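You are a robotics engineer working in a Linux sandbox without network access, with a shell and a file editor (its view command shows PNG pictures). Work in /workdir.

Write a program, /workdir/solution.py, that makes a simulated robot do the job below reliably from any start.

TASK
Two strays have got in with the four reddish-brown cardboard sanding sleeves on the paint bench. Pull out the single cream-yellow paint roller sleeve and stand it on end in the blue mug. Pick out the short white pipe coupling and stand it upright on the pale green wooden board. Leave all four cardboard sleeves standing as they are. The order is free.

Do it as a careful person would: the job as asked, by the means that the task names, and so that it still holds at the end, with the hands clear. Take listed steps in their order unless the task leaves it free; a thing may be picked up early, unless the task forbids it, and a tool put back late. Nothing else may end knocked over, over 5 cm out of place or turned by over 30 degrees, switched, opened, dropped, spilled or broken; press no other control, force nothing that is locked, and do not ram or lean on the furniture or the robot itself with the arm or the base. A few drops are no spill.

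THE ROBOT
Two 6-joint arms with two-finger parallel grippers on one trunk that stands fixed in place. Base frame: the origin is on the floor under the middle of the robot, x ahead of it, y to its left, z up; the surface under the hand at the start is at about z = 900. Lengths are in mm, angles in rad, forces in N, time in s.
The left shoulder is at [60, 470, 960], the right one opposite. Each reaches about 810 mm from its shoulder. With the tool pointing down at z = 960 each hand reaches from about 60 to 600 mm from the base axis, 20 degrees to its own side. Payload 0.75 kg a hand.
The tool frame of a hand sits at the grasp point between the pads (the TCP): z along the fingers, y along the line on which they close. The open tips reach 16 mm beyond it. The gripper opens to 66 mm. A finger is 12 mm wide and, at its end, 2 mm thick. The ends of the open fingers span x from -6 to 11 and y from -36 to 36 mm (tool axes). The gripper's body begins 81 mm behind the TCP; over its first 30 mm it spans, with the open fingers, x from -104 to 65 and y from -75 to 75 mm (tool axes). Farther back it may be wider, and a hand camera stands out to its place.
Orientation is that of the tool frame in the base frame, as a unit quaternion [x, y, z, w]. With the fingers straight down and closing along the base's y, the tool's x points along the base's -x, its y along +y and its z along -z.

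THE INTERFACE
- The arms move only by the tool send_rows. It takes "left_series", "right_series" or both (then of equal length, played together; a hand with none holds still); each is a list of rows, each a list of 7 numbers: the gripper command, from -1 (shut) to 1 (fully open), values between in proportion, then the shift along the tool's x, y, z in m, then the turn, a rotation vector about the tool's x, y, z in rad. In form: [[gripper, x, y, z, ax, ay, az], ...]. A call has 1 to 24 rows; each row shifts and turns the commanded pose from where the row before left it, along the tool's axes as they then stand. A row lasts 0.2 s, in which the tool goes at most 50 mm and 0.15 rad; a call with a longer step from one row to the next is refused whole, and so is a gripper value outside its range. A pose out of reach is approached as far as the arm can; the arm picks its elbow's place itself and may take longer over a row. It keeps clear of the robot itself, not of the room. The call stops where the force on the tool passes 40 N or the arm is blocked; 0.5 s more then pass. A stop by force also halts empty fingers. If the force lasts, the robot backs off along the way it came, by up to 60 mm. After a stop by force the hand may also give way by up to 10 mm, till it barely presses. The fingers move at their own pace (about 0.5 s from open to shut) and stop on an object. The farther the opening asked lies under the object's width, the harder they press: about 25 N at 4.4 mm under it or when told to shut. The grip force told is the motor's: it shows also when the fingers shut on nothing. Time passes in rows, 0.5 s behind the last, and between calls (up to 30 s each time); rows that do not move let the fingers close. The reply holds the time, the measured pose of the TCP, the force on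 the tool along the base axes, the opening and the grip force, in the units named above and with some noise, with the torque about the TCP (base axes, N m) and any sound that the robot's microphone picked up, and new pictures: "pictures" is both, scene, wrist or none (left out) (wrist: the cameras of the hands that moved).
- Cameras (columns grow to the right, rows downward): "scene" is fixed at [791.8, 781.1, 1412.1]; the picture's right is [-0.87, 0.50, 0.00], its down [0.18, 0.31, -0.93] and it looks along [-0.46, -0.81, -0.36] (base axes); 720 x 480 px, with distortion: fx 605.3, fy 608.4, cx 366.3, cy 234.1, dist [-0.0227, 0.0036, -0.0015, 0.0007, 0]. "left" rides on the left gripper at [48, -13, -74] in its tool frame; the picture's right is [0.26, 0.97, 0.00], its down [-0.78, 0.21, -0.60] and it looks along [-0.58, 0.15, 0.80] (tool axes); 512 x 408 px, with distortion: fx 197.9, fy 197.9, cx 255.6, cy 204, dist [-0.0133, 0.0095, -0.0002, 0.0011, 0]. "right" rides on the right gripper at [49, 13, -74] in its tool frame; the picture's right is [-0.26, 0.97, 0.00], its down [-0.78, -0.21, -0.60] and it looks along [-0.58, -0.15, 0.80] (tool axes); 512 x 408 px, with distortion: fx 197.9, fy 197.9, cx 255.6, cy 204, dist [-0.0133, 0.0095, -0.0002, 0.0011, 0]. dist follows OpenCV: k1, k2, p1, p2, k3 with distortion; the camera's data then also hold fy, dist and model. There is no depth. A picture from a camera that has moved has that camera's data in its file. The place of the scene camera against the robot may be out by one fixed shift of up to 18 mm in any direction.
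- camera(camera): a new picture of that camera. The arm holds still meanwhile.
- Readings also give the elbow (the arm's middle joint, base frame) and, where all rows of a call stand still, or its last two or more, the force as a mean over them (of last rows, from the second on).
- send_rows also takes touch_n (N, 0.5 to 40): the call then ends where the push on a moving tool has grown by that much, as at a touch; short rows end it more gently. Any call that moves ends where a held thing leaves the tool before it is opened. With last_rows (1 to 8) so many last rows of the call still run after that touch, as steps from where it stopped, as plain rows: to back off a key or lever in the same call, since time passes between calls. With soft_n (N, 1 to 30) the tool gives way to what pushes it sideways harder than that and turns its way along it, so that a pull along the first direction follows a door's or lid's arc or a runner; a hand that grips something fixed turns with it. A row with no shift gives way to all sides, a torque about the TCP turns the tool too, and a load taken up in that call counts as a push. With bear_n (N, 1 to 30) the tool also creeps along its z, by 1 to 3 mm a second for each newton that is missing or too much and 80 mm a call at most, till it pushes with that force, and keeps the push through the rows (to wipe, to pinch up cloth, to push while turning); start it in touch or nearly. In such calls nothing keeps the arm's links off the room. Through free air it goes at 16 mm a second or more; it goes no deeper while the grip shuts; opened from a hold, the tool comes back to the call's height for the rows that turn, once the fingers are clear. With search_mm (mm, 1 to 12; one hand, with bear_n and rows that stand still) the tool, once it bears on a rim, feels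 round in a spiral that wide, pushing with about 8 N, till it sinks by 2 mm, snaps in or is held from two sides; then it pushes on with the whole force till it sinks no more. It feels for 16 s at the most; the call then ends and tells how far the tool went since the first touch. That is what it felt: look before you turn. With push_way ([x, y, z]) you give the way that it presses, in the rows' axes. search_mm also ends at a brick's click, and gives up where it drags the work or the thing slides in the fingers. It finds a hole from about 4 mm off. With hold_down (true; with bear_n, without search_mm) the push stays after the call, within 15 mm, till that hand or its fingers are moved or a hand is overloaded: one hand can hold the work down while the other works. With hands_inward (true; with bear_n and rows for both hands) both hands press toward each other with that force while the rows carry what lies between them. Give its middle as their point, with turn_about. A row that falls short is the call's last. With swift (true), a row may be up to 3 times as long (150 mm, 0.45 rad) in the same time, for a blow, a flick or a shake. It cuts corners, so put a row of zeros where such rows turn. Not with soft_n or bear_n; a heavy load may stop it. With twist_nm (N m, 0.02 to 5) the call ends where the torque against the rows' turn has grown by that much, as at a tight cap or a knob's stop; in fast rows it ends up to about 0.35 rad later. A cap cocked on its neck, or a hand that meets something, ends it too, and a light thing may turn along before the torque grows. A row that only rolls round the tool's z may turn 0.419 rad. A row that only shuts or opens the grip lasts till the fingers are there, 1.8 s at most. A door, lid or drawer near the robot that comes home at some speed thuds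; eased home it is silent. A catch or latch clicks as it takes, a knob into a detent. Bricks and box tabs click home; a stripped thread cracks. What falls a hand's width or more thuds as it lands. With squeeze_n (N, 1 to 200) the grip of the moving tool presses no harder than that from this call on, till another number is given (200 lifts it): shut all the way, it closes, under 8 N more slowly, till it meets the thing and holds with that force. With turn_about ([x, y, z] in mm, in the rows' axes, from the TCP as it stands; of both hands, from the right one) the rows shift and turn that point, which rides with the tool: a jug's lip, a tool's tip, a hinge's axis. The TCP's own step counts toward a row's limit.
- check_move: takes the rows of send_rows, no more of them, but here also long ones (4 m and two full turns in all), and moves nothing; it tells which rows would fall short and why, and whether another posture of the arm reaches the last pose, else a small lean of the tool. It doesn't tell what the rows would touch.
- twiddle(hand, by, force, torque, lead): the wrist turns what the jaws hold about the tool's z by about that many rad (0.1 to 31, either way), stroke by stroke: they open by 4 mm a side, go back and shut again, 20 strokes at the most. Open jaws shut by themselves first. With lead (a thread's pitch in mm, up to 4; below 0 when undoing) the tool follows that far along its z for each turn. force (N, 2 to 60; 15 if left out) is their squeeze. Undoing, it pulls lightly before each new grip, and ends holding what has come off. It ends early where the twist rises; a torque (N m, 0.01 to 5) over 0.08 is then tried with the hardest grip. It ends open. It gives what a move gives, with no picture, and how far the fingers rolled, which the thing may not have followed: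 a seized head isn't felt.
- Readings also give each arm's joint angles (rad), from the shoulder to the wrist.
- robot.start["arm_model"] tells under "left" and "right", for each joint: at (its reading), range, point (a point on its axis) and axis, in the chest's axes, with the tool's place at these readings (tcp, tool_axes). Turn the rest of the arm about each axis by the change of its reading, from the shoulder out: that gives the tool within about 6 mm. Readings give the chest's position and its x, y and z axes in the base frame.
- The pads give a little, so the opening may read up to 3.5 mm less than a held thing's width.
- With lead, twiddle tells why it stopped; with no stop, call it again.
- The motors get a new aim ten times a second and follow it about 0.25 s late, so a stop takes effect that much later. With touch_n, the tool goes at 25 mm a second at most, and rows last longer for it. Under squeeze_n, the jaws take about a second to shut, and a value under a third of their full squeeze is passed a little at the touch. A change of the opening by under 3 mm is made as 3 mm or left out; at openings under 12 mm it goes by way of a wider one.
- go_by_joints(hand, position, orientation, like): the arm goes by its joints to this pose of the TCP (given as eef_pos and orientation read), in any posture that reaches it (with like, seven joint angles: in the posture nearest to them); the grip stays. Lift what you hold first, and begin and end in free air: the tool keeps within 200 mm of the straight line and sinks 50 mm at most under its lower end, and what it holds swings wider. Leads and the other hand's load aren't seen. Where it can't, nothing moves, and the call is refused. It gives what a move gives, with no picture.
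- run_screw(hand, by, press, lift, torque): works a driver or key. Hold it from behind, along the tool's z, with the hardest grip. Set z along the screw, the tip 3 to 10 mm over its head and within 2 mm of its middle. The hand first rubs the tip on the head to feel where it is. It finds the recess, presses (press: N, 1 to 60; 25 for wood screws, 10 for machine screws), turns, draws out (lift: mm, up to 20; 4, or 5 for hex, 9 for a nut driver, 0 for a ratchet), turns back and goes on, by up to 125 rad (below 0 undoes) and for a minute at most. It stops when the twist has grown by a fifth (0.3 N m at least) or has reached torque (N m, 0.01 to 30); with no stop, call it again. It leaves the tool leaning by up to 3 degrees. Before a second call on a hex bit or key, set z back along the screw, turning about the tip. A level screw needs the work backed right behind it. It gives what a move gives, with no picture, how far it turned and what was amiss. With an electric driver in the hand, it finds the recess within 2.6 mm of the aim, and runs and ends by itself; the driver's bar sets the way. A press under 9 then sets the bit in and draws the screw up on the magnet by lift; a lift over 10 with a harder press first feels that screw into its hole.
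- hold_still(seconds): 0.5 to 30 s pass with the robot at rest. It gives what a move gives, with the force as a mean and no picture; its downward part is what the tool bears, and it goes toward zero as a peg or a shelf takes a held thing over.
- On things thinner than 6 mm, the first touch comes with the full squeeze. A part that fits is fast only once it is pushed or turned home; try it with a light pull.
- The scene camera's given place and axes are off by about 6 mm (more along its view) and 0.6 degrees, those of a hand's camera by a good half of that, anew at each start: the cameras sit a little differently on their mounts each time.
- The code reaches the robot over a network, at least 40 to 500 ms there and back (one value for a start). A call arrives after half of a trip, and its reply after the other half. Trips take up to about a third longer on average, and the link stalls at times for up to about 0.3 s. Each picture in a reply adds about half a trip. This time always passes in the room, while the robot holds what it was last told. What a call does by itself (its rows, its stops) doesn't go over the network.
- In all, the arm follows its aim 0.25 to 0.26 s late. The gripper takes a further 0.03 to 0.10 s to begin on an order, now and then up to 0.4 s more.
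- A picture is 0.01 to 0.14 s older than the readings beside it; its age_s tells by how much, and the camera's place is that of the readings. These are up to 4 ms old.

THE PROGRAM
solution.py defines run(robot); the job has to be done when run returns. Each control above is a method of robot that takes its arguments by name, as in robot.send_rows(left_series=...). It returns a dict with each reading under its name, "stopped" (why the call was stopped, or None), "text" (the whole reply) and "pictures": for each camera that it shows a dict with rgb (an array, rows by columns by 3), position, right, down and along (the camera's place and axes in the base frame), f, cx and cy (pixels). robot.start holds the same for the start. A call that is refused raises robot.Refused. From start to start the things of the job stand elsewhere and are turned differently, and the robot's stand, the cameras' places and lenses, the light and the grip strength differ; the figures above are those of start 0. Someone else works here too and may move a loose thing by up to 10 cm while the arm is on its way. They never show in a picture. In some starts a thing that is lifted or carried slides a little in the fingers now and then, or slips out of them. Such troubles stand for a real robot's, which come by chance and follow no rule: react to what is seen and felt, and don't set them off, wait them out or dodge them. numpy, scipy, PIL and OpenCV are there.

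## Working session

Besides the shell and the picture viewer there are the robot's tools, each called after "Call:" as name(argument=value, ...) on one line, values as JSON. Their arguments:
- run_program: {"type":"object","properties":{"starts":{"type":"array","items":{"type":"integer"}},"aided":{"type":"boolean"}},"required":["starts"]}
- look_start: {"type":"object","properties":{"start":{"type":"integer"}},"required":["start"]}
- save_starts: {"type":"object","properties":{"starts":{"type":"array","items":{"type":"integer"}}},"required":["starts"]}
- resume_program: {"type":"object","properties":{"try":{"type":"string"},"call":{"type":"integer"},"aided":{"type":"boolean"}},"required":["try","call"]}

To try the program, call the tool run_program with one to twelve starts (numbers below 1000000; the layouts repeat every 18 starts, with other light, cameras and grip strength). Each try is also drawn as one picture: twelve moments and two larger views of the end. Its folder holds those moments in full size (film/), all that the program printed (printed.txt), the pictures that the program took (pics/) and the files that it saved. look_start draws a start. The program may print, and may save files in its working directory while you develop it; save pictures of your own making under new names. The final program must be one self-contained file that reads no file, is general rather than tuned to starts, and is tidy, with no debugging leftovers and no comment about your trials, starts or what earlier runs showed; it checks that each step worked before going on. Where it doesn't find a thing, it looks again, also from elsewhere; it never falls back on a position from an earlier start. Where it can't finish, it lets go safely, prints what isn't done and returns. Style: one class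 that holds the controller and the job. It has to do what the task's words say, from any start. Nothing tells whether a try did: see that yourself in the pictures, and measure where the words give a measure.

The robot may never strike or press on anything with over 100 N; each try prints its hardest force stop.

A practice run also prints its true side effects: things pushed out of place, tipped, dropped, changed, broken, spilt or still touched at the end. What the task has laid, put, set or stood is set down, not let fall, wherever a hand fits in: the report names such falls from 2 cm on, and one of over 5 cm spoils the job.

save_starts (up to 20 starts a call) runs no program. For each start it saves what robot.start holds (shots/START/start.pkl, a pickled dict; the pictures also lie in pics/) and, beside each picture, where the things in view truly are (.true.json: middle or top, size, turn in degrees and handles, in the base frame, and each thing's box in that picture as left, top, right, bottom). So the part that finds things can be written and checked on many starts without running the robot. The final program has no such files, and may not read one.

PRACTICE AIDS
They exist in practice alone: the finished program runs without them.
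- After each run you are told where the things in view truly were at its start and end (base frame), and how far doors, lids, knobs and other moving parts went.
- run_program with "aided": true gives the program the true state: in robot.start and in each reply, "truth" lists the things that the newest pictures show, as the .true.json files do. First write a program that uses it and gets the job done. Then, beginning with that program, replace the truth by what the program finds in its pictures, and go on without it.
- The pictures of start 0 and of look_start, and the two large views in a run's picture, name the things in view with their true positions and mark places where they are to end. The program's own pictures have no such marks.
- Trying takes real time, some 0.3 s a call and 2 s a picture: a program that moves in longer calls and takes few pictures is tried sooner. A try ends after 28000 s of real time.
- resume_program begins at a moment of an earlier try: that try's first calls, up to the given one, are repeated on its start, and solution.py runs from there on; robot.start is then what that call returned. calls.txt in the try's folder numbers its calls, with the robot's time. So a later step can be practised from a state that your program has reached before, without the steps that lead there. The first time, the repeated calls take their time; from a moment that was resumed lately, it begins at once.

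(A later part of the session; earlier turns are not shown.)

```bash
cd /workdir && sed -n 1,420p solution.py
```

```text
"""Stand the paint roller sleeve in the blue mug and the pipe coupling on the green board.

The outlines of the things and of the robot's own fingers are fitted to every picture. One Kalman
filter turns these fits into the poses of the things and into the errors of the cameras and of the
arms' readings. Lengths are in mm, angles in rad; a pose is a point p with a rotation matrix R.
"""
from itertools import product
from types import SimpleNamespace

import cv2
import numpy as np
from scipy.spatial.transform import Rotation

# The things. Tubes are given by outer radius, radius of the opening and height.
BENCH = 900.
TUBES = {'mug': (39., 38.2, 95.), 'roller': (28., 13.2, 100.),
         'coupling': (26., 21., 45.), 'sleeve': (28., 25.5, 100.)}
BOARD_HALF = np.array([120., 80., 9.])
MUG_FLOOR, MUG_HANDLE = 7., (77., 86.)
GOES_TO = {'roller': 'mug', 'coupling': 'board'}
GRIP_DEPTHS = {'roller': (14.,), 'coupling': (20., 14., 8.)}      # from the upper end, the best first
UPENDING = {'roller': 0., 'coupling': 30.}                        # the cost of standing one the other way up
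SLIDE = 16.                                                       # room left under a load for sliding down

# The arms: waist, shoulder, elbow, forearm roll, wrist pitch and wrist roll.
SIDES = {'left': 1, 'right': -1}
SHOULDER = {hand: np.array([60., 470. * side, 960.]) for hand, side in SIDES.items()}
UPPER_ARM, FOREARM, HAND = 305.9, 300., 199.8
LOWEST = np.array([-1.9, -1.3, .42, -2., .3, -2.6])       # the elbow and the wrist always stay bent
HIGHEST = np.array([1.9, 1.3, 2.45, 2., 2.05, 2.6])
LEEWAY = np.array([.5, .1, .03, .4, .1, .3])              # by how much a move may pass the planned limits
PLAY = np.array([3, 28, 10, 5, 7, 2]) / 1000      # what friction swallows when a joint turns back
PINCH = np.array([3., 0., 9.])                    # where the pads meet a tube, in tool axes
OPEN = 66.
HAND_SIGHT = 570.                                 # farther things are too small in a hand's picture

# Standard deviations of the filter's blocks of six numbers.
ARM_TWIST = [.02, .005, .005, .04, .02, .05]      # joint errors that only turn the tool
ARM_OFFSET = [.004] * 6                           # joint errors that also shift it
ARM_DRIFT = [1.5] * 3 + [.004] * 3                # the rest, which changes with the posture
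HAND_CAMERA = [3.5] * 3 + [.006] * 3
SCENE_CAMERA = [12.] * 3 + [.012] * 3
IN_FINGERS = [2., 1., 2., .025, .06, .025]
NEAR_A_GUESS = [4.] * 3 + [.05] * 3

NO_EDGE, SILHOUETTE, BORE, CREASE, LIP = range(5)
UP = np.array([0., 0., 1.])
FLIP = np.diag([1., -1., -1.])
SPINS = 48


# ---------------------------------------------------------------------------------- geometry

def dot(a, b):
    return np.einsum('...i,...i->...', a, b)


def norm(v):
    return np.sqrt(dot(v, v))


def unit(v):
    return v / np.maximum(norm(v), 1e-9)[..., None]


def turned(R, v):
    return np.einsum('...ij,...j->...i', R, v)


def rot(vector):
    return Rotation.from_rotvec(vector).as_matrix()


def rotvec(R):
    return Rotation.from_matrix(R).as_rotvec()


def about(axis, angle):
    """Rotation about the x, y or z axis (0, 1 or 2)."""
    return rot(np.multiply.outer(angle, np.eye(3)[axis]))


def leaning(heading, lean):
    """The tool pointing down, tipped by lean toward the heading."""
    return about(2, heading) @ about(1, np.pi - lean)


def levered(J, lever):
    """The Jacobian J (shift over turn) of a body, for a point that lies lever away on it."""
    return np.vstack([J[:3] + np.cross(J[3:], lever, axis=0), J[3:]])


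def variances(deviations):
    return np.diag(np.square(deviations))


def cylinder_gap(points, p, R, radius, height):
    """Distance of points from a solid cylinder, below zero inside it."""
    local = (points - p) @ R
    out = np.hypot(local[..., 0], local[..., 1]) - radius
    over = abs(local[..., 2]) - height / 2
    return np.where((out > 0) & (over > 0), np.hypot(out, over), np.maximum(out, over))


def cylinder_hides(eye, points, p, R, radius, height):
    """Whether the lines from the eye to the points pass through a solid cylinder."""
    start, way = (eye - p) @ R, (points - eye) @ R
    a, b = dot(way[..., :2], way[..., :2]) + 1e-9, way[..., :2] @ start[:2]
    root = np.sqrt(np.maximum(b * b - a * (start[:2] @ start[:2] - radius ** 2), 0))
    ends = [(z - start[2]) / (way[..., 2] + 1e-9) for z in (-height / 2, height / 2)]
    enter = np.maximum((-b - root) / a, np.minimum(*ends))
    leave = np.minimum((-b + root) / a, np.maximum(*ends))
    return np.maximum(enter, 0) < np.minimum(leave, 1)


# ---------------------------------------------------------------------------------- the arm's shape

def forward(hand, q):
    """The tool's pose at the joint angles q, and the joints' places and axes."""
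    p, R = SHOULDER[hand] + 0 * q[..., :3], np.eye(3)
    places, axes = [], []
    for angle, axis, link in zip(q.T, (2, 1, 1, 2, 1, 2), (0, UPPER_ARM, FOREARM, 0, HAND, 0)):
        R = R @ about(axis, angle)
        places.append(p)
        axes.append(R[..., axis])
        p = p + link * R[..., 2]
    return p, R, np.stack(places, -2), np.stack(axes, -2)


def inverse(hand, p, R):
    """The joint angles for a pose of the tool, elbow up; out of reach, the elbow is straight."""
    wrist = p - HAND * R[..., 2] - SHOULDER[hand]
    x, y, z = wrist.T
    waist = np.arctan2(y, x)
    cosine = (dot(wrist, wrist) - UPPER_ARM ** 2 - FOREARM ** 2) / (2 * UPPER_ARM * FOREARM)
    elbow = np.arccos(np.clip(cosine, -1, 1))
    shoulder = (np.arctan2(np.hypot(x, y), z)
                - np.arctan2(FOREARM * np.sin(elbow), UPPER_ARM + FOREARM * np.cos(elbow)))
    W = (about(2, waist) @ about(1, shoulder + elbow)).swapaxes(-1, -2) @ R
    return np.stack([waist, shoulder, elbow, np.arctan2(W[..., 1, 2], W[..., 0, 2]),
                     np.arccos(np.clip(W[..., 2, 2], -1, 1)), np.arctan2(W[..., 2, 1], -W[..., 2, 0])], -1)


def reading_error(hand, q):
    """How an arm's twist, offset and drift shift and turn the tool from where it is read."""
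    p, _, places, axes = forward(hand, q)
    J = np.zeros(q.shape[:-1] + (6, 18))
    J[..., 3:, :6] = J[..., 3:, 6:12] = axes.swapaxes(-1, -2)
    J[..., :3, 6:12] = np.cross(axes, p[..., None, :] - places).swapaxes(-1, -2)
    J[..., 12:] = np.eye(6)
    return J


def allowed(q, leeway=0):
    return np.all((q > LOWEST - leeway) & (q < HIGHEST + leeway), -1)


def strain(q):
    """How awkward postures are; infinite beyond the joints' limits."""
    straight = np.maximum([.9, .55] - q[..., [2, 4]], 0)
    return np.where(allowed(q), 6 * dot(straight, straight) + .4 * q[..., 3] ** 2 + .2 * q[..., 5] ** 2, np.inf)


def subdivided(hand, stations, pace):
    """Postures through the stations, in steps of at most pace mm and pace / 300 rad."""
    path = [stations[0]]
    for a, b in zip(stations, stations[1:]):
        p, R = forward(hand, np.linspace(a, b, 9))[:2]
        turns = norm(rotvec(R[1:] @ R[:-1].swapaxes(1, 2)))
        longest = max(norm(np.diff(p, axis=0)).max(), 300 * turns.max())
        path.extend(np.linspace(a, b, int(8 * longest / pace) + 2)[1:])


def finger_points(width):
    """Points on the edges of the two fingers, in tool axes."""
    sections = np.array([[16.3, -1.5, 8.3, 0, 2.7], [-20, -15, 15.5, 4, 18.5],
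                         [-35, -20, 19, 5, 25], [-52, -27, 33, 7, 32], [-80, -27, 30, 7, 32]])
    levels = np.array([16.3, 7, -2, -11, -20, -35, -52, -66, -80])
    back, front, inner, outer = (np.interp(-levels, -sections[:, 0], s) for s in sections.T[1:])
    finger = np.vstack([np.c_[x, y + width / 2, levels]
                        for x in (back, front) for y in (inner, outer)])
    return np.array([finger, finger * [1, -1, 1]])


def hand_points(width):
    """Points on the fingers, the gripper's body, the camera, the bracket and the wrist."""
    boxes = [(-35, 35, 75, -111, -81), (40, 62, 30, -100, -76), (45, 76, 30, -135, -100),
             (-104, -45, 30, -111, -95), (-135, -60, 30, -175, -108), (-38, 38, 38, -230, -140)]
    points = [np.mgrid[x0:x1:3j, -y:y:(2 + y // 20) * 1j, z0:z1:2j].reshape(3, -1).T
              for x0, x1, y, z0, z1 in boxes]
    return np.vstack([*finger_points(width), *points])


def hand_cylinders(p, R, width):
    """Rough solids for the fingers and the body of a hand: centre, axes, radius and height of each."""
    parts = [(0, side * (width / 2 + y), z, radius, height) for side in (1, -1)
             for y, z, radius, height in ((3, 6, 8, 22), (10, -20, 16, 30), (20, -58, 26, 46))]
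    parts.append((0, 0, -125, 72, 88))
    return [(p + R @ part[:3], R, *part[3:]) for part in parts]


def tube_points(kind):
    radius, _, height = TUBES[kind]
    ring = about(2, np.arange(12) * np.pi / 6)[..., 0] * radius
    return np.vstack([ring + z * height * UP for z in (-.5, 0, .5)])


# ---------------------------------------------------------------------------------- outlines
# For m poses, each gives points (m, n, 3), the edge's direction and the way out at each, and its sort.

def tube_outline(kind, p, R, eye):
    radius, opening, height = TUBES[kind]
    to_eye = eye - p
    axis = R[..., 2]
    if kind != 'mug':
        axis = axis * np.where(dot(axis, to_eye) < 0, -1, 1)[:, None]
    along = dot(axis, to_eye)[:, None]
    across = to_eye - along * axis
    toward, distance = unit(across)[:, None], norm(across)[:, None]
    axis = axis[:, None]
    graze = np.arccos(np.minimum(radius / (distance + 1e-9), 1))
    near = graze * np.linspace(-.93, .93, 14)
    far = np.pi + (np.pi - graze) * np.linspace(-.93, .93, 16)
    circle = 0 * graze + np.linspace(0, 2 * np.pi, {'mug': 44, 'sleeve': 11}.get(kind, 22), endpoint=False)
    top, flank = height / 2, (distance > radius + 2) * SILHOUETTE
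    over, face = along > top, along > top + .08 * distance
    levels = np.linspace(4 - top, top - 4, int(height / 8))
    taper = (levels / top - .5) * (kind == 'mug')
    pieces = [(sign * graze + 0 * levels, radius + taper, levels, flank) for sign in (1, -1)]
    if kind == 'mug':
        pieces += [(near, radius - 3, -top, flank), (circle, opening, top, face * LIP)]
    else:
        pieces += [(near, radius, -top, flank), (far, radius, top, over * SILHOUETTE),
                   (near, radius, top, np.where(over, face * CREASE * (kind != 'sleeve'), SILHOUETTE) * flank),
                   (circle, opening, top, face * BORE)]
    angle, r, z, sort = (np.hstack(part) for part in zip(*(np.broadcast_arrays(*x) for x in pieces)))
    out = np.cos(angle)[..., None] * toward + np.sin(angle)[..., None] * np.cross(axis, toward)
    straight = np.arange(angle.shape[1])[:, None] < 2 * len(levels)
    points = p[:, None] + r[..., None] * out + z[..., None] * axis
    return points, np.where(straight, axis, np.cross(axis, out)), out, sort


def board_outline(p, R, eye):
    out = np.repeat([[1., 0, 0], [0, 1, 0], [-1, 0, 0], [0, -1, 0]], 14, 0)
    way = np.cross(UP, out)
    rim = (out + way * np.tile(np.linspace(-.9, .9, 14), 4)[:, None]) * BOARD_HALF
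    rim, way, out = (v @ R.swapaxes(1, 2) for v in (rim, way, out))
    points = rim + p[:, None]
    level = np.where(dot(out, eye - points) > 0, -1, 1) * BOARD_HALF[2]
    return points + level[..., None] * R[:, None, :, 2], way, out, np.full(level.shape, SILHOUETTE)


def finger_outline(p, R, width):
    edges = [((8.6, 3.4, 14.2), (12.6, 12.2, -5.6), (1, 0, .3), 10),
             ((5.5, .1, 16.3), (.8, .1, 16.3), (0, 0, 1), 4),
             ((-2.8, .5, 12.6), (-13.5, 3.5, -16.4), (-1, 0, .3), 10)]
    parts = np.hstack([[np.linspace(a, b, n) + [0, width / 2, 0], [unit(np.subtract(b, a))] * n, [out] * n]
                       for a, b, out, n in edges])
    points, way, out = (v @ R.swapaxes(1, 2) for v in np.hstack([parts, parts * [1, -1, 1]]))
    return points + p[:, None], way, out, np.full(points.shape[:2], SILHOUETTE)


# ---------------------------------------------------------------------------------- pictures

def project(view, points):
    local = (points - view.eye) @ view.axes
    depth = np.maximum(local[..., 2], 5.)
    x, y = local[..., 0] / depth, local[..., 1] / depth
    k1, k2, p1, p2, k3 = view.dist
    r2 = np.minimum(x * x + y * y, 4)
    scale = 1 + r2 * (k1 + r2 * (k2 + r2 * k3))
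    return view.mid + view.focal * np.stack([x * scale + 2 * p1 * x * y + p2 * (r2 + 2 * x * x),
                                             y * scale + 2 * p2 * x * y + p1 * (r2 + 2 * y * y)], -1)


def framed(view, pixels):
    return np.all((pixels > 4) & (pixels < view.size - 5), -1)


def sample(image, pixels):
    flat = pixels.reshape(-1, 2).astype(np.float32)
    rows = np.pad(flat, ((0, 1024 - len(flat) % 1024), (0, 0))).reshape(-1, 1024, 2)
    values = cv2.remap(image, rows, None, cv2.INTER_LINEAR, borderMode=cv2.BORDER_REPLICATE)
    return values.reshape(-1, *image.shape[2:])[:len(flat)].reshape(pixels.shape[:-1] + image.shape[2:])


def edge_pixels(view, points, way, out):
    """The pixels of edge points and the outward normals there."""
    pixels = project(view, points)
    normal = unit((project(view, points + .5 * way) - pixels)[..., ::-1] * [1, -1])
    return pixels, normal * np.sign(dot(normal, project(view, points + .5 * out) - pixels))[..., None]


def pixels_per_mm(view, points):
    return view.focal[0] / np.maximum((points - view.eye) @ view.axes[:, 2], 20)


def band(x, low, high, soft):
    return np.clip(np.minimum(x - low, high - x) / soft + .5, 0, 1)


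def colour_maps(rgb, bare):
    """For each kind of thing, how much the pixels look like it, judged against those of the bare bench."""
    r, g, b = cv2.split(np.log(cv2.GaussianBlur(rgb, (0, 0), 1.1) + 4))
    colours = np.dstack([r - g, b - g, g])
    wood, bench = sample(colours, bare), np.float32([.06, -.145, 5.05])
    for window in (.1, .07, .05, .04, .04):
        weight = np.exp(-.5 * np.sum(((wood - bench) / [window, window, .4]) ** 2, 1))
        bench = np.float32((weight @ wood + 2 * bench) / (weight.sum() + 2))
    red, blue, light = cv2.split(colours - bench)
    return {'sleeve': band(red, .25, 1.5, .1) * band(blue, -.4, .25, .1),
            'mug': band(red, -2, -.12, .08) * band(blue, .36, 2, .1),
            'roller': band(red, -.15, -.04, .03) * band(red + blue, -.17, .03, .04) * band(light, -.7, 2, .2),
            'coupling': band(red, -.17, -.02, .03) * band(blue, .055, .3, .05) * band(light, -.9, 2, .3),
            'board': band(red, -.45, -.125, .04) * band(blue, -.3, .12, .04) * band(light, -1.3, 2, .2),
            'fingers': band(light, -9, -.5, .3)}


def nearest_edges(view, kind, pixels, normal, sort, reach):
    """How far along its normal the best edge of the right sort lies from each pixel, if there is one."""
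    steps = np.arange(-reach - 3., reach + 3.5)
    line = pixels[:, None] + steps[:, None] * normal[:, None]
    sideways = normal[:, None, ::-1] * [1, -1]
    tone = sum(sample(view.tone, line + k * sideways) for k in (-1.3, 0, 1.3)) / 3
    slope = (tone[:, 2:] - tone[:, :-2]) / 2
    like = sample(view.like[kind], line)
    inside, middle, outside = like[:, :-4], like[:, 2:-2], like[:, 4:]
    sort = sort[:, None]
    strength = np.select([sort == SILHOUETTE, sort == BORE], [norm(slope), slope[..., 0]], -slope[..., 0])
    trust = np.select([sort == SILHOUETTE, sort == BORE, sort == CREASE],
                      [np.clip(inside - .7 * outside, 0, 1), .2 + .8 * np.maximum(middle, outside),
                       .2 + .8 * inside], 1)
    height = strength[:, 1:-1]
    peak = (height >= strength[:, :-2]) & (height > strength[:, 2:])
    score = peak * np.sqrt(np.maximum(height, 0)) * trust * np.exp(-.5 * (steps[2:-2] / (reach + .5)) ** 2)
    each, best = np.arange(len(score)), score.argmax(1)
    before, at, after = (strength[each, best + k] for k in range(3))
    offset = steps[2:-2][best] + .5 * (before - after) / np.minimum(before - 2 * at + after, -1e-6)
    found = (score[each, best] > .7) & (at > 2.5)
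    return offset * found, found


# ---------------------------------------------------------------------------------- the job

class Job:
    """The controller and the job.

    A thing lies near its pose p, R (in its hand's tool axes, if held); its block of the filter has the rest.
    """

    def __init__(self, robot):
        self.robot = robot
        self.x, self.P = np.zeros(0), np.zeros((0, 0))
        self.looks = 0
        self.draws = np.random.default_rng(0).normal(size=(700, 6)) * np.linspace(0, 1, 700)[:, None] ** .1
        self.mounts = {'scene': self.add_block(SCENE_CAMERA)}
        self.arms = {}
        for hand in SIDES:
            self.mounts[hand] = self.add_block(HAND_CAMERA)
            errors = self.add_block(ARM_TWIST + ARM_OFFSET + ARM_DRIFT)
            self.arms[hand] = SimpleNamespace(errors=errors, q=None, side=np.ones(6), opening=OPEN,
                                              load=None, rest=None, parked=False)
        self.things = [SimpleNamespace(kind=kind, block=self.add_block([1.] * 6), hand=None, p=None, R=None,
                                       known=False, doubted=False, may_lie=False, seen=0)
                       for kind in ['mug', 'roller', 'board', 'coupling'] + ['sleeve'] * 4]
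        self.named = {thing.kind: thing for thing in self.things}
        self.read(robot.start)
        for arm in self.arms.values():
            arm.aim = arm.q

    # ------------------------------------------------------------------ the filter

    def add_block(self, deviations):
        block = slice(len(self.x), len(self.x) + len(deviations))
        self.x, self.P = np.pad(self.x, (0, len(deviations))), np.pad(self.P, (0, len(deviations)))
        self.P[block, block] = variances(deviations)
        return block

    def read(self, reply):
        """Take over the arms' readings; an arm's drift is forgotten as it moves on."""
        for hand, arm in self.arms.items():
            arm.p = np.array(reply[hand + '_eef_pos'])
            arm.R = Rotation.from_quat(reply[hand + '_orientation']).as_matrix()
            arm.width = reply[hand + '_width']
            q = inverse(hand, arm.p, arm.R)
            kept = 1 if arm.q is None else np.exp(-max(norm(q - arm.q) - .003, 0) / 1.2)
            drift = slice(arm.errors.stop - 6, arm.errors.stop)
            self.x[drift] *= kept
            self.P[drift] *= kept
            self.P[:, drift] *= kept
            self.P[drift, drift] += (1 - kept ** 2) * variances(ARM_DRIFT)
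            arm.q = q

    def tool(self, hand):
        """The true pose of a tool (of the base, for anything but a hand) and its Jacobian."""
        J = np.zeros((6, len(self.x)))
        if hand not in SIDES:
            return np.zeros(3), np.eye(3), J
        arm = self.arms[hand]
        J[:, arm.errors] = reading_error(hand, arm.q)
        error = J @ self.x
        return arm.p + error[:3], rot(error[3:]) @ arm.R, J

    def attached(self, hand, block, p, R):
        """The true pose and Jacobian of what rides at about p, R on a hand or on the base."""
        origin, axes, J = self.tool(hand)
        lever = axes @ (p + self.x[block][:3])
        J = levered(J, lever)
        J[:, block] = np.kron(np.eye(2), axes)
        return origin + lever, axes @ rot(self.x[block][3:]) @ R, J

    def known(self, ignoring=()):
        return [thing for thing in self.things if thing.known and all(thing is not other for other in ignoring)]

    def frame(self, thing):
        if thing.kind == 'fingers':
            return self.tool(thing.hand)
        return self.attached(thing.hand, thing.block, thing.p, thing.R)
```

```bash
cd /workdir && sed -n 420,800p solution.py
```

```text
    def pose(self, thing):
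        return self.frame(thing)[:2]

    def grip(self, thing):
        """A held thing's pose in the tool frame."""
        error = self.x[thing.block]
        return thing.p + error[:3], rot(error[3:]) @ thing.R

    def grip_depth(self, thing):
        """How far from its upper end a tube is pinched."""
        centre, axes = self.grip(thing)
        return TUBES[thing.kind][2] / 2 - (PINCH - centre) @ axes[:, 2]

    def put(self, thing, p, R, hand=None, within=200.):
        """Begin a thing's estimate afresh at a pose: in a hand, or at rest within about so many mm."""
        thing.hand, thing.known = hand, True
        self.x[thing.block] = self.P[thing.block] = self.P[:, thing.block] = 0
        if hand:
            origin, axes, _ = self.tool(hand)
            thing.p, thing.R = (p - origin) @ axes, axes.T @ R
            self.loosen(thing, 1.5)
            return
        thing.p, thing.R = p, R
        if abs(R[2, 2]) < .9:
            rest = [4., .08, .08, .3]
        elif thing.kind == 'roller' and p[2] > BENCH + 52:
            rest = [2., .04, .04, .003]
        else:
            rest = [.4, .003, .003, .3 if thing.kind == 'board' else .003]
        self.P[thing.block, thing.block] = variances([within, within] + rest)

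    def loosen(self, thing, scale):
        """Allow for a held thing's sliding and swinging about the pads."""
        L = levered(np.eye(6), self.grip(thing)[0] - PINCH)
        self.P[thing.block, thing.block] += scale ** 2 * L @ variances(IN_FINGERS) @ L.T

    def relative(self, view, thing):
        """A thing's pose, and the Jacobian and covariance of that pose as the camera sees it."""
        p, R, J = self.frame(thing)
        J = J - levered(view.J, p - view.eye)
        unmodelled = variances([.25 + .001 * norm(p - view.eye)] * 3 + [.003] * 3)
        return p, R, J, J @ self.P @ J.T + unmodelled

    def absorb(self, view, thing, fit):
        """Update the filter with a fitted outline, unless that contradicts it."""
        p, R, J, spread = self.relative(view, thing)
        miss = np.r_[fit.p - p, rotvec(fit.R @ R.T)] + np.linalg.solve(fit.H + 1e-3 * np.eye(6), fit.rest)
        weight = np.linalg.solve(np.eye(6) + fit.H @ spread, fit.H)
        if miss @ weight @ miss > 40:
            return False
        gain = self.P @ J.T @ weight
        self.x = self.x + gain @ miss
        self.P = self.P - gain @ J @ self.P
        self.P = (self.P + self.P.T) / 2
        thing.seen, thing.doubted = self.looks, False
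        return True

    # ------------------------------------------------------------------ seeing

    def make_view(self, camera, picture):
        rgb = picture['rgb'].astype(np.float32)
        eye = np.array(picture['position'])
        axes = rot(rotvec(np.array([picture[k] for k in ('right', 'down', 'along')]).T))
        if camera in SIDES:
            arm = self.arms[camera]
            eye, axes = (eye - arm.p) @ arm.R, arm.R.T @ axes
        view = SimpleNamespace(camera=camera, mount=(eye, axes), size=np.array(rgb.shape[1::-1]),
                               focal=np.array([picture['f'], picture.get('fy', picture['f'])]),
                               mid=np.array([picture['cx'], picture['cy']]),
                               dist=picture.get('dist', [0] * 5))
        self.place_view(view)
        bench = np.mgrid[350:850:10, -450:400:10, BENCH:BENCH + 1].reshape(3, -1).T
        pixels = project(view, bench)
        bare = self.visible(view, bench, pixels) & (self.floor(bench[:, :2]) == BENCH)
        view.like = colour_maps(rgb, pixels[bare])
        view.tone = cv2.cvtColor(cv2.GaussianBlur(rgb, (0, 0), .6), cv2.COLOR_RGB2YCrCb)
        view.tone[..., 1:] *= 2.5
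        return view

    def place_view(self, view, ignoring=()):
        """Bring the camera's pose up to date, and with it all that may stand in its way."""
        view.eye, view.axes, view.J = self.attached(view.camera, self.mounts[view.camera], *view.mount)
        view.blockers = [(*self.pose(thing), TUBES[thing.kind][0] + 1.5, TUBES[thing.kind][2] + 3)
                         for thing in self.known(ignoring) if thing.kind in TUBES]
        for hand, arm in self.arms.items():
            if hand != view.camera and arm.p[2] < BENCH + 220:
                view.blockers += hand_cylinders(*self.tool(hand)[:2], arm.width)
        view.fingers = np.zeros(view.size[::-1], np.uint8)
        if view.camera in SIDES:
            p, R, _ = self.tool(view.camera)
            for finger in finger_points(self.arms[view.camera].width):
                hull = cv2.convexHull(project(view, p + finger @ R.T).round().astype(np.int32))
                cv2.fillConvexPoly(view.fingers, hull, 1)
            view.fingers = cv2.dilate(view.fingers, np.ones((7, 7), np.uint8))

    def visible(self, view, points, pixels, hand=None):
        """Which points, riding on a hand or on none, show in the picture."""
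        rays = points - view.eye
        clear = framed(view, pixels) & (rays @ view.axes[:, 2] > 20)
        if view.camera in SIDES and hand != view.camera:
            p, R, _ = self.tool(view.camera)
            between = abs((points - p) @ R[:, 1]) < self.arms[view.camera].width / 2
            clear &= (between | (sample(view.fingers, pixels) == 0)) & (norm(rays) < HAND_SIGHT)
        for blocker in view.blockers:
            clear &= ~cylinder_hides(view.eye, points, *blocker)
        return clear

    def outline(self, view, thing, p, R):
        """Points, pixels, normals and sorts of a thing's edges at the poses p, R."""
        if thing.kind == 'fingers':
            points, way, out, sort = finger_outline(p, R, self.arms[thing.hand].width)
        elif thing.kind == 'board':
            points, way, out, sort = board_outline(p, R, view.eye)
        else:
            points, way, out, sort = tube_outline(thing.kind, p, R, view.eye)
        return points, *edge_pixels(view, points, way, out), sort

    def likeness(self, view, thing, p, R, keep):
        """How well the colours bear out a thing at each of the poses; only the best few are judged fully."""
        points, pixels, normal, sort = self.outline(view, thing, p, R)
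        depth = 8 if thing.kind == 'board' else 2.5
        step = np.maximum(2.2, depth * pixels_per_mm(view, points))[..., None] * normal
        inside, outside = (sample(view.like[thing.kind], pixels + k * step) for k in (-1, 1))
        gain = np.select([sort == SILHOUETTE, sort == LIP], [inside - outside - .3 * (1 - inside), outside - inside])
        best = np.argsort(-(np.maximum(gain, 0) * framed(view, pixels)).sum(1))[:keep]
        score = np.full(len(p), -1.)
        score[best] = (gain[best] * self.visible(view, points[best], pixels[best], thing.hand)).sum(1) / 50
        return score

    def match(self, view, thing, p, R, spread):
        """Fit a thing's outline to the picture, from a pose that is known to within a covariance."""
        root, best = np.linalg.cholesky(spread), np.zeros(6)
        for draws in (1.5 * self.draws, .4 * self.draws[::4]):
            tries = best + draws
            moves = tries @ root.T
            score = self.likeness(view, thing, p + moves[:, :3], rot(moves[:, 3:]) @ R, 120)
            best = tries[np.argmax(score - .003 * dot(tries, tries))]
        move, prior = root @ best, np.linalg.inv(spread)
        zoom = pixels_per_mm(view, p)
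        for width in (2., 2., 1.5, 1., 1., 1.):
            fit = SimpleNamespace(p=p + move[:3], R=rot(move[3:]) @ R, quality=0, share=0)
            points, pixels, normal, sort = (x[0] for x in self.outline(view, thing, fit.p[None], fit.R[None]))
            edges = np.count_nonzero(sort)
            shown = self.visible(view, points, pixels, thing.hand) & (sort != NO_EDGE)
            if shown.sum() < 12:
                return fit
            points, pixels, normal, sort = points[shown], pixels[shown], normal[shown], sort[shown]
            reach = round(width * (2 + .5 * zoom + (thing.kind == 'board')))
            offset, found = nearest_edges(view, thing.kind, pixels, normal, sort, reach)
            local = (points - view.eye) @ view.axes
            pull = normal * view.focal / local[:, 2:]
            pull = np.c_[pull, -dot(pull, local[:, :2]) / local[:, 2]] @ view.axes.T
            J = np.c_[pull, np.cross(points - fit.p, pull)]
            noise = (.7 + .15 * zoom) * (1.6 if thing.kind in ('board', 'sleeve') else 1)
            weight = found / (noise ** 2 + (offset * 1.3 / width) ** 2)
            fit.H, fit.rest = J.T @ (J * weight[:, None]), J.T @ (weight * offset)
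            move = move + np.linalg.solve(fit.H + prior, fit.rest - prior @ move)
        hit = found & (abs(offset) < 1.1 + .4 * zoom)
        blends = (sort == SILHOUETTE) & (sample(view.like[thing.kind], pixels + 3 * normal) > .5)
        judged = hit | ~blends | (thing.kind == 'board')
        fit.quality, fit.share = hit.sum() / max(judged.sum(), 1), hit.sum() / edges
        return fit

    def track(self, view, thing):
        """Look for a thing where it is believed to be."""
        self.place_view(view, [thing])
        p, R, _, spread = self.relative(view, thing)
        points, pixels = self.outline(view, thing, p[None], R[None])[:2]
        if self.visible(view, points, pixels, thing.hand).sum() < 12:
            return False
        fit = self.match(view, thing, p, R, spread)
        return fit.quality > .65 and fit.share > .2 and self.absorb(view, thing, fit)

    def floor(self, places):
        """The height of what would carry a thing at these places (x, y)."""
        level = np.full(len(places), BENCH)
        mug, board = self.named['mug'], self.named['board']
        if board.known:
            p, R = self.pose(board)
            level[np.all(abs((places - p[:2]) @ R[:2, :2]) < BOARD_HALF[:2], 1)] += 2 * BOARD_HALF[2]
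        if mug.known:
            level[norm(places - self.pose(mug)[0][:2]) < 14] += MUG_FLOOR
        return level

    def guesses(self, thing):
        """Poses to which a thing may have slid in the fingers, or in which it may have come to rest."""
        if thing.hand:
            origin, axes, _ = self.tool(thing.hand)
            p, R = self.grip(thing)
            x, z, swing = np.mgrid[-18:19:3, -18:25:3, -.8:.81:.08].reshape(3, -1)
            turn = about(1, swing)
            return origin + (PINCH + turn @ (p - PINCH) + np.c_[x, 0 * x, z]) @ axes.T, axes @ turn @ R
        step = 12 if thing.kind == 'board' else 5
        places = np.mgrid[230:960:step, -620:620:step].reshape(2, -1).T
        if thing.known and thing.kind != 'sleeve':
            places = places[norm(places - self.pose(thing)[0][:2]) < (260 if thing.may_lie else 135)]
        level = self.floor(places) if thing.kind in GOES_TO else np.full(len(places), BENCH)
        headings = about(2, np.arange(18) * np.pi / 18)
        if thing.kind == 'board':
            stances = [(BOARD_HALF[2], R) for R in headings]
        else:
            radius, _, height = TUBES[thing.kind]
            stances = [(height / 2, np.eye(3))]
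            stances += [(radius, R @ about(1, np.pi / 2)) for R in headings if thing.may_lie]
        p = np.vstack([np.c_[places, level + rise] for rise, _ in stances])
        R = np.repeat([R for _, R in stances], len(places), 0)
        if thing.may_lie:       # a tube topples with its upper end away from where it was
            before, axes = self.pose(thing)
            backward = dot(R[:, :, 2], axes[:, 2] + (p - before) / 100) < 0
            R = np.where((backward & (R[:, 2, 2] < .5))[:, None, None], R @ FLIP, R)
        return p, R

    def find(self, view, kind):
        """Search the picture for a thing of this kind that wasn't seen where it was believed to be."""
        missing = [t for t in self.things if t.kind == kind and t.seen < self.looks]
        if not missing:
            return False
        thing = missing[0]
        self.place_view(view, missing)
        p, R = self.guesses(thing)
        front = p + unit((view.eye - p) * [1, 1, 0]) * TUBES.get(kind, [0])[0]
        pixels = project(view, front)
        likely = sample(cv2.blur(view.like[kind], (9, 9)), pixels) > (.8 if kind == 'board' else .25)
        sunk = self.floor(p[:, :2]) == BENCH + MUG_FLOOR
        likely = (likely & framed(view, pixels)) | (sunk & (kind == 'roller')) | bool(thing.hand)
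        for other in self.things:
            if other.kind == kind and other.seen == self.looks:
                likely &= norm(p - self.pose(other)[0]) > 50
        p, R = p[likely], R[likely]
        score = np.hstack([[]] + [self.likeness(view, thing, p[k:k + 3000], R[k:k + 3000], 400)
                                  for k in range(0, len(p), 3000)])
        for _ in range(3):
            if not np.any(score > .15):
                break
            best = score.argmax()
            ray, spread = p[best] - view.eye, variances(NEAR_A_GUESS)
            rise = levered(view.J, ray)[2]
            spread[:3, :3] += np.outer(ray, ray) * (rise @ self.P @ rise) / (ray[2] ** 2 + 100 ** 2)
            fit = self.match(view, thing, p[best], R[best], spread)
            if fit.quality > .72 and fit.share > .4:
                thing = min(missing, key=lambda t: norm(self.pose(t)[0] - p[best]) if t.known else 50)
                before = self.x.copy(), self.P.copy(), dict(vars(thing))
                self.put(thing, p[best], R[best], thing.hand)
                if self.absorb(view, thing, fit):
                    return True
                self.x, self.P = before[:2]
                vars(thing).update(before[2])
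            score[(norm(p - p[best]) < 15) & (abs(R[:, :, 2] @ R[best, :, 2]) > .97)] = -1
        return False

    def digest(self, pictures):
        """Fit all things to the pictures; search for those that none of them shows in their place."""
        views = [self.make_view(camera, pictures[camera]) for camera in (*SIDES, 'scene') if camera in pictures]
        for view in views:
            if view.camera in SIDES and not self.arms[view.camera].load:
                self.track(view, SimpleNamespace(kind='fingers', hand=view.camera))
            for thing in self.known():
                self.track(view, thing)
        for view in views:
            while any([self.find(view, kind) for kind in self.named]):
                pass

    def look(self, hand, *wanted, scene=False):
        """Look with a hand's camera, then with the others till the wanted things show; tell if they do."""
        self.looks += 1
        if self.arms[hand].load:
            self.loosen(self.arms[hand].load, .5)
        self.digest(self.send(hand, [], 'both' if scene else 'wrist')['pictures'])
        for camera in ['scene'] * (not scene) + [other for other in SIDES if other != hand]:
            if any(thing.seen < self.looks for thing in wanted):
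                self.digest(self.robot.camera(camera=camera)['pictures'])
        return all(thing.seen == self.looks for thing in wanted)

    def first_look(self):
        pictures = self.robot.start['pictures']
        for camera in ['scene'] + sorted(SIDES, key=lambda hand: abs(self.arms[hand].p[1])):
            self.looks += 1
            self.digest({camera: pictures[camera]})

    # ------------------------------------------------------------------ moving

    def joints(self, hand, p, R):
        """The joint readings at which the tool truly has the pose p, R."""
        error = reading_error(hand, inverse(hand, p, R)) @ self.x[self.arms[hand].errors]
        return inverse(hand, p - error[..., :3], rot(-error[..., 3:]) @ R)

    def within_reach(self, hand, p, R):
        """The point p, shifted toward the shoulder or away from it as far as the tool needs to get there."""
        for _ in range(100):
            elbow = self.joints(hand, p, R)[2]
            if LOWEST[2] < elbow < HIGHEST[2]:
                break
            p = p + 3 * np.sign(elbow - 1.5) * unit((p - HAND * R[:, 2] - SHOULDER[hand]) * [1, 1, 0])
        return p

    def send(self, hand, aims, pictures='none'):
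        """Command a series of postures and a rest; raise if the arm meets something or loses its load."""
        arm = self.arms[hand]
        path = subdivided(hand, [arm.aim, *aims], 40)
        p, R = forward(hand, np.vstack([path, path[-1]]))[:2]
        back = R[:-1].swapaxes(1, 2)
        rows = np.c_[np.full(len(back), 2 * arm.opening / OPEN - 1),
                     turned(back, np.diff(p, axis=0)) / 1000, rotvec(back @ R[1:])].round(7)
        for first in range(0, len(rows), 24):
            reply = self.robot.send_rows(**{hand + '_series': rows[first:first + 24].tolist()}, pictures=pictures)
            self.read(reply)
            fell_short = 'out of reach' in reply['text']
            arm.aim = arm.q if reply['stopped'] or fell_short else path[min(first + 24, len(path) - 1)]
            load = arm.load
            if load and arm.width < 2 * TUBES[load.kind][0] - 14:
                self.lose(hand, arm.p - p[0])
                raise RuntimeError(f'the {load.kind} is not in the fingers')
            if fell_short:
                raise RuntimeError(f'the {hand} arm cannot get there')
            if reply['stopped']:
                if self.in_free_air(hand) and arm.q[2] < .9:
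                    break       # on a stretched arm, friction alone can pass for a force
                raise RuntimeError(f'the {hand} arm has met something')
        return reply

    def follow(self, hand, stations, pace):
        """Go through the postures, leading each joint by as much as its friction holds it back."""
        arm = self.arms[hand]
        forearm, pitch, roll = np.transpose(stations)[3:]
        if max(abs(forearm).max(), abs(roll).max()) > 2.95 or pitch.min() < .1:
            raise RuntimeError(f'the {hand} wrist would have to flip over')
        arm.parked = False
        for slower in (1, 2, 3):
            path = subdivided(hand, [arm.q, *stations], pace / slower)[1:]
            lead, farthest, aims = arm.aim - arm.q, arm.q, []
            for q in path:
                turns_back = (farthest - q) * arm.side > .002
                arm.side = np.where(turns_back, -arm.side, arm.side)
                lead = lead + turns_back * arm.side * PLAY
                farthest = np.where((q - farthest) * arm.side > 0, q, farthest)
                aims.append(q + lead)
            if not self.send(hand, aims)['stopped']:
                return
            stations = path[norm(path - arm.q).argmin():]
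        raise RuntimeError(f'the {hand} arm does not get on')

    def glide(self, hand, p, R, within=1.5):
        """Go straight to a pose, and correct the tool's place till it is within so many mm of it."""
        for _ in range(5):
            here, axes, _ = self.tool(hand)
            shares = np.linspace(0, 1, int(norm(p - here) / 25) + 2)[1:, None]
            self.follow(hand, self.joints(hand, here + shares * (p - here),
                                          rot(shares * rotvec(R @ axes.T)) @ axes), 14)
            here, axes, _ = self.tool(hand)
            if norm((p - here) * [1, 1, .7]) < within and norm(rotvec(R @ axes.T)) < within / 100:
                break

    def lift(self, hand, up, back=0., within=8):
        """Move the tool upward and back along its fingers."""
        p, R, _ = self.tool(hand)
        self.glide(hand, self.within_reach(hand, p + up * UP - back * R[:, 2], R), R, within)

    def gaps(self, points, things):
        """The distance of each point from the nearest of these things."""
        gap = np.full(points.shape[:-1], np.inf)
        for thing in things:
            p, R = self.pose(thing)
            if thing.kind == 'board':
                gap = np.minimum(gap, norm(np.maximum(abs((points - p) @ R) - BOARD_HALF, 0)))
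            else:
                gap = np.minimum(gap, cylinder_gap(points, p, R, *TUBES[thing.kind][::2]))
            if thing.kind == 'mug':     # its handle may point any way
                gap = np.minimum(gap, np.maximum(cylinder_gap(points, p - 4 * UP, R, *MUG_HANDLE), 7))
        return gap

    def clearance(self, points, ignoring):
        """For each set of points, its least distance from the bench and from what rests on it."""
        resting = [thing for thing in self.known(ignoring) if not thing.hand]
        return np.minimum(points[..., 2] - BENCH, self.gaps(points, resting)).min(-1)

    def load_points(self, hand):
        """Points on what a hand holds, in tool axes."""
        load = self.arms[hand].load
        if not load:
            return np.zeros((0, 3))
```

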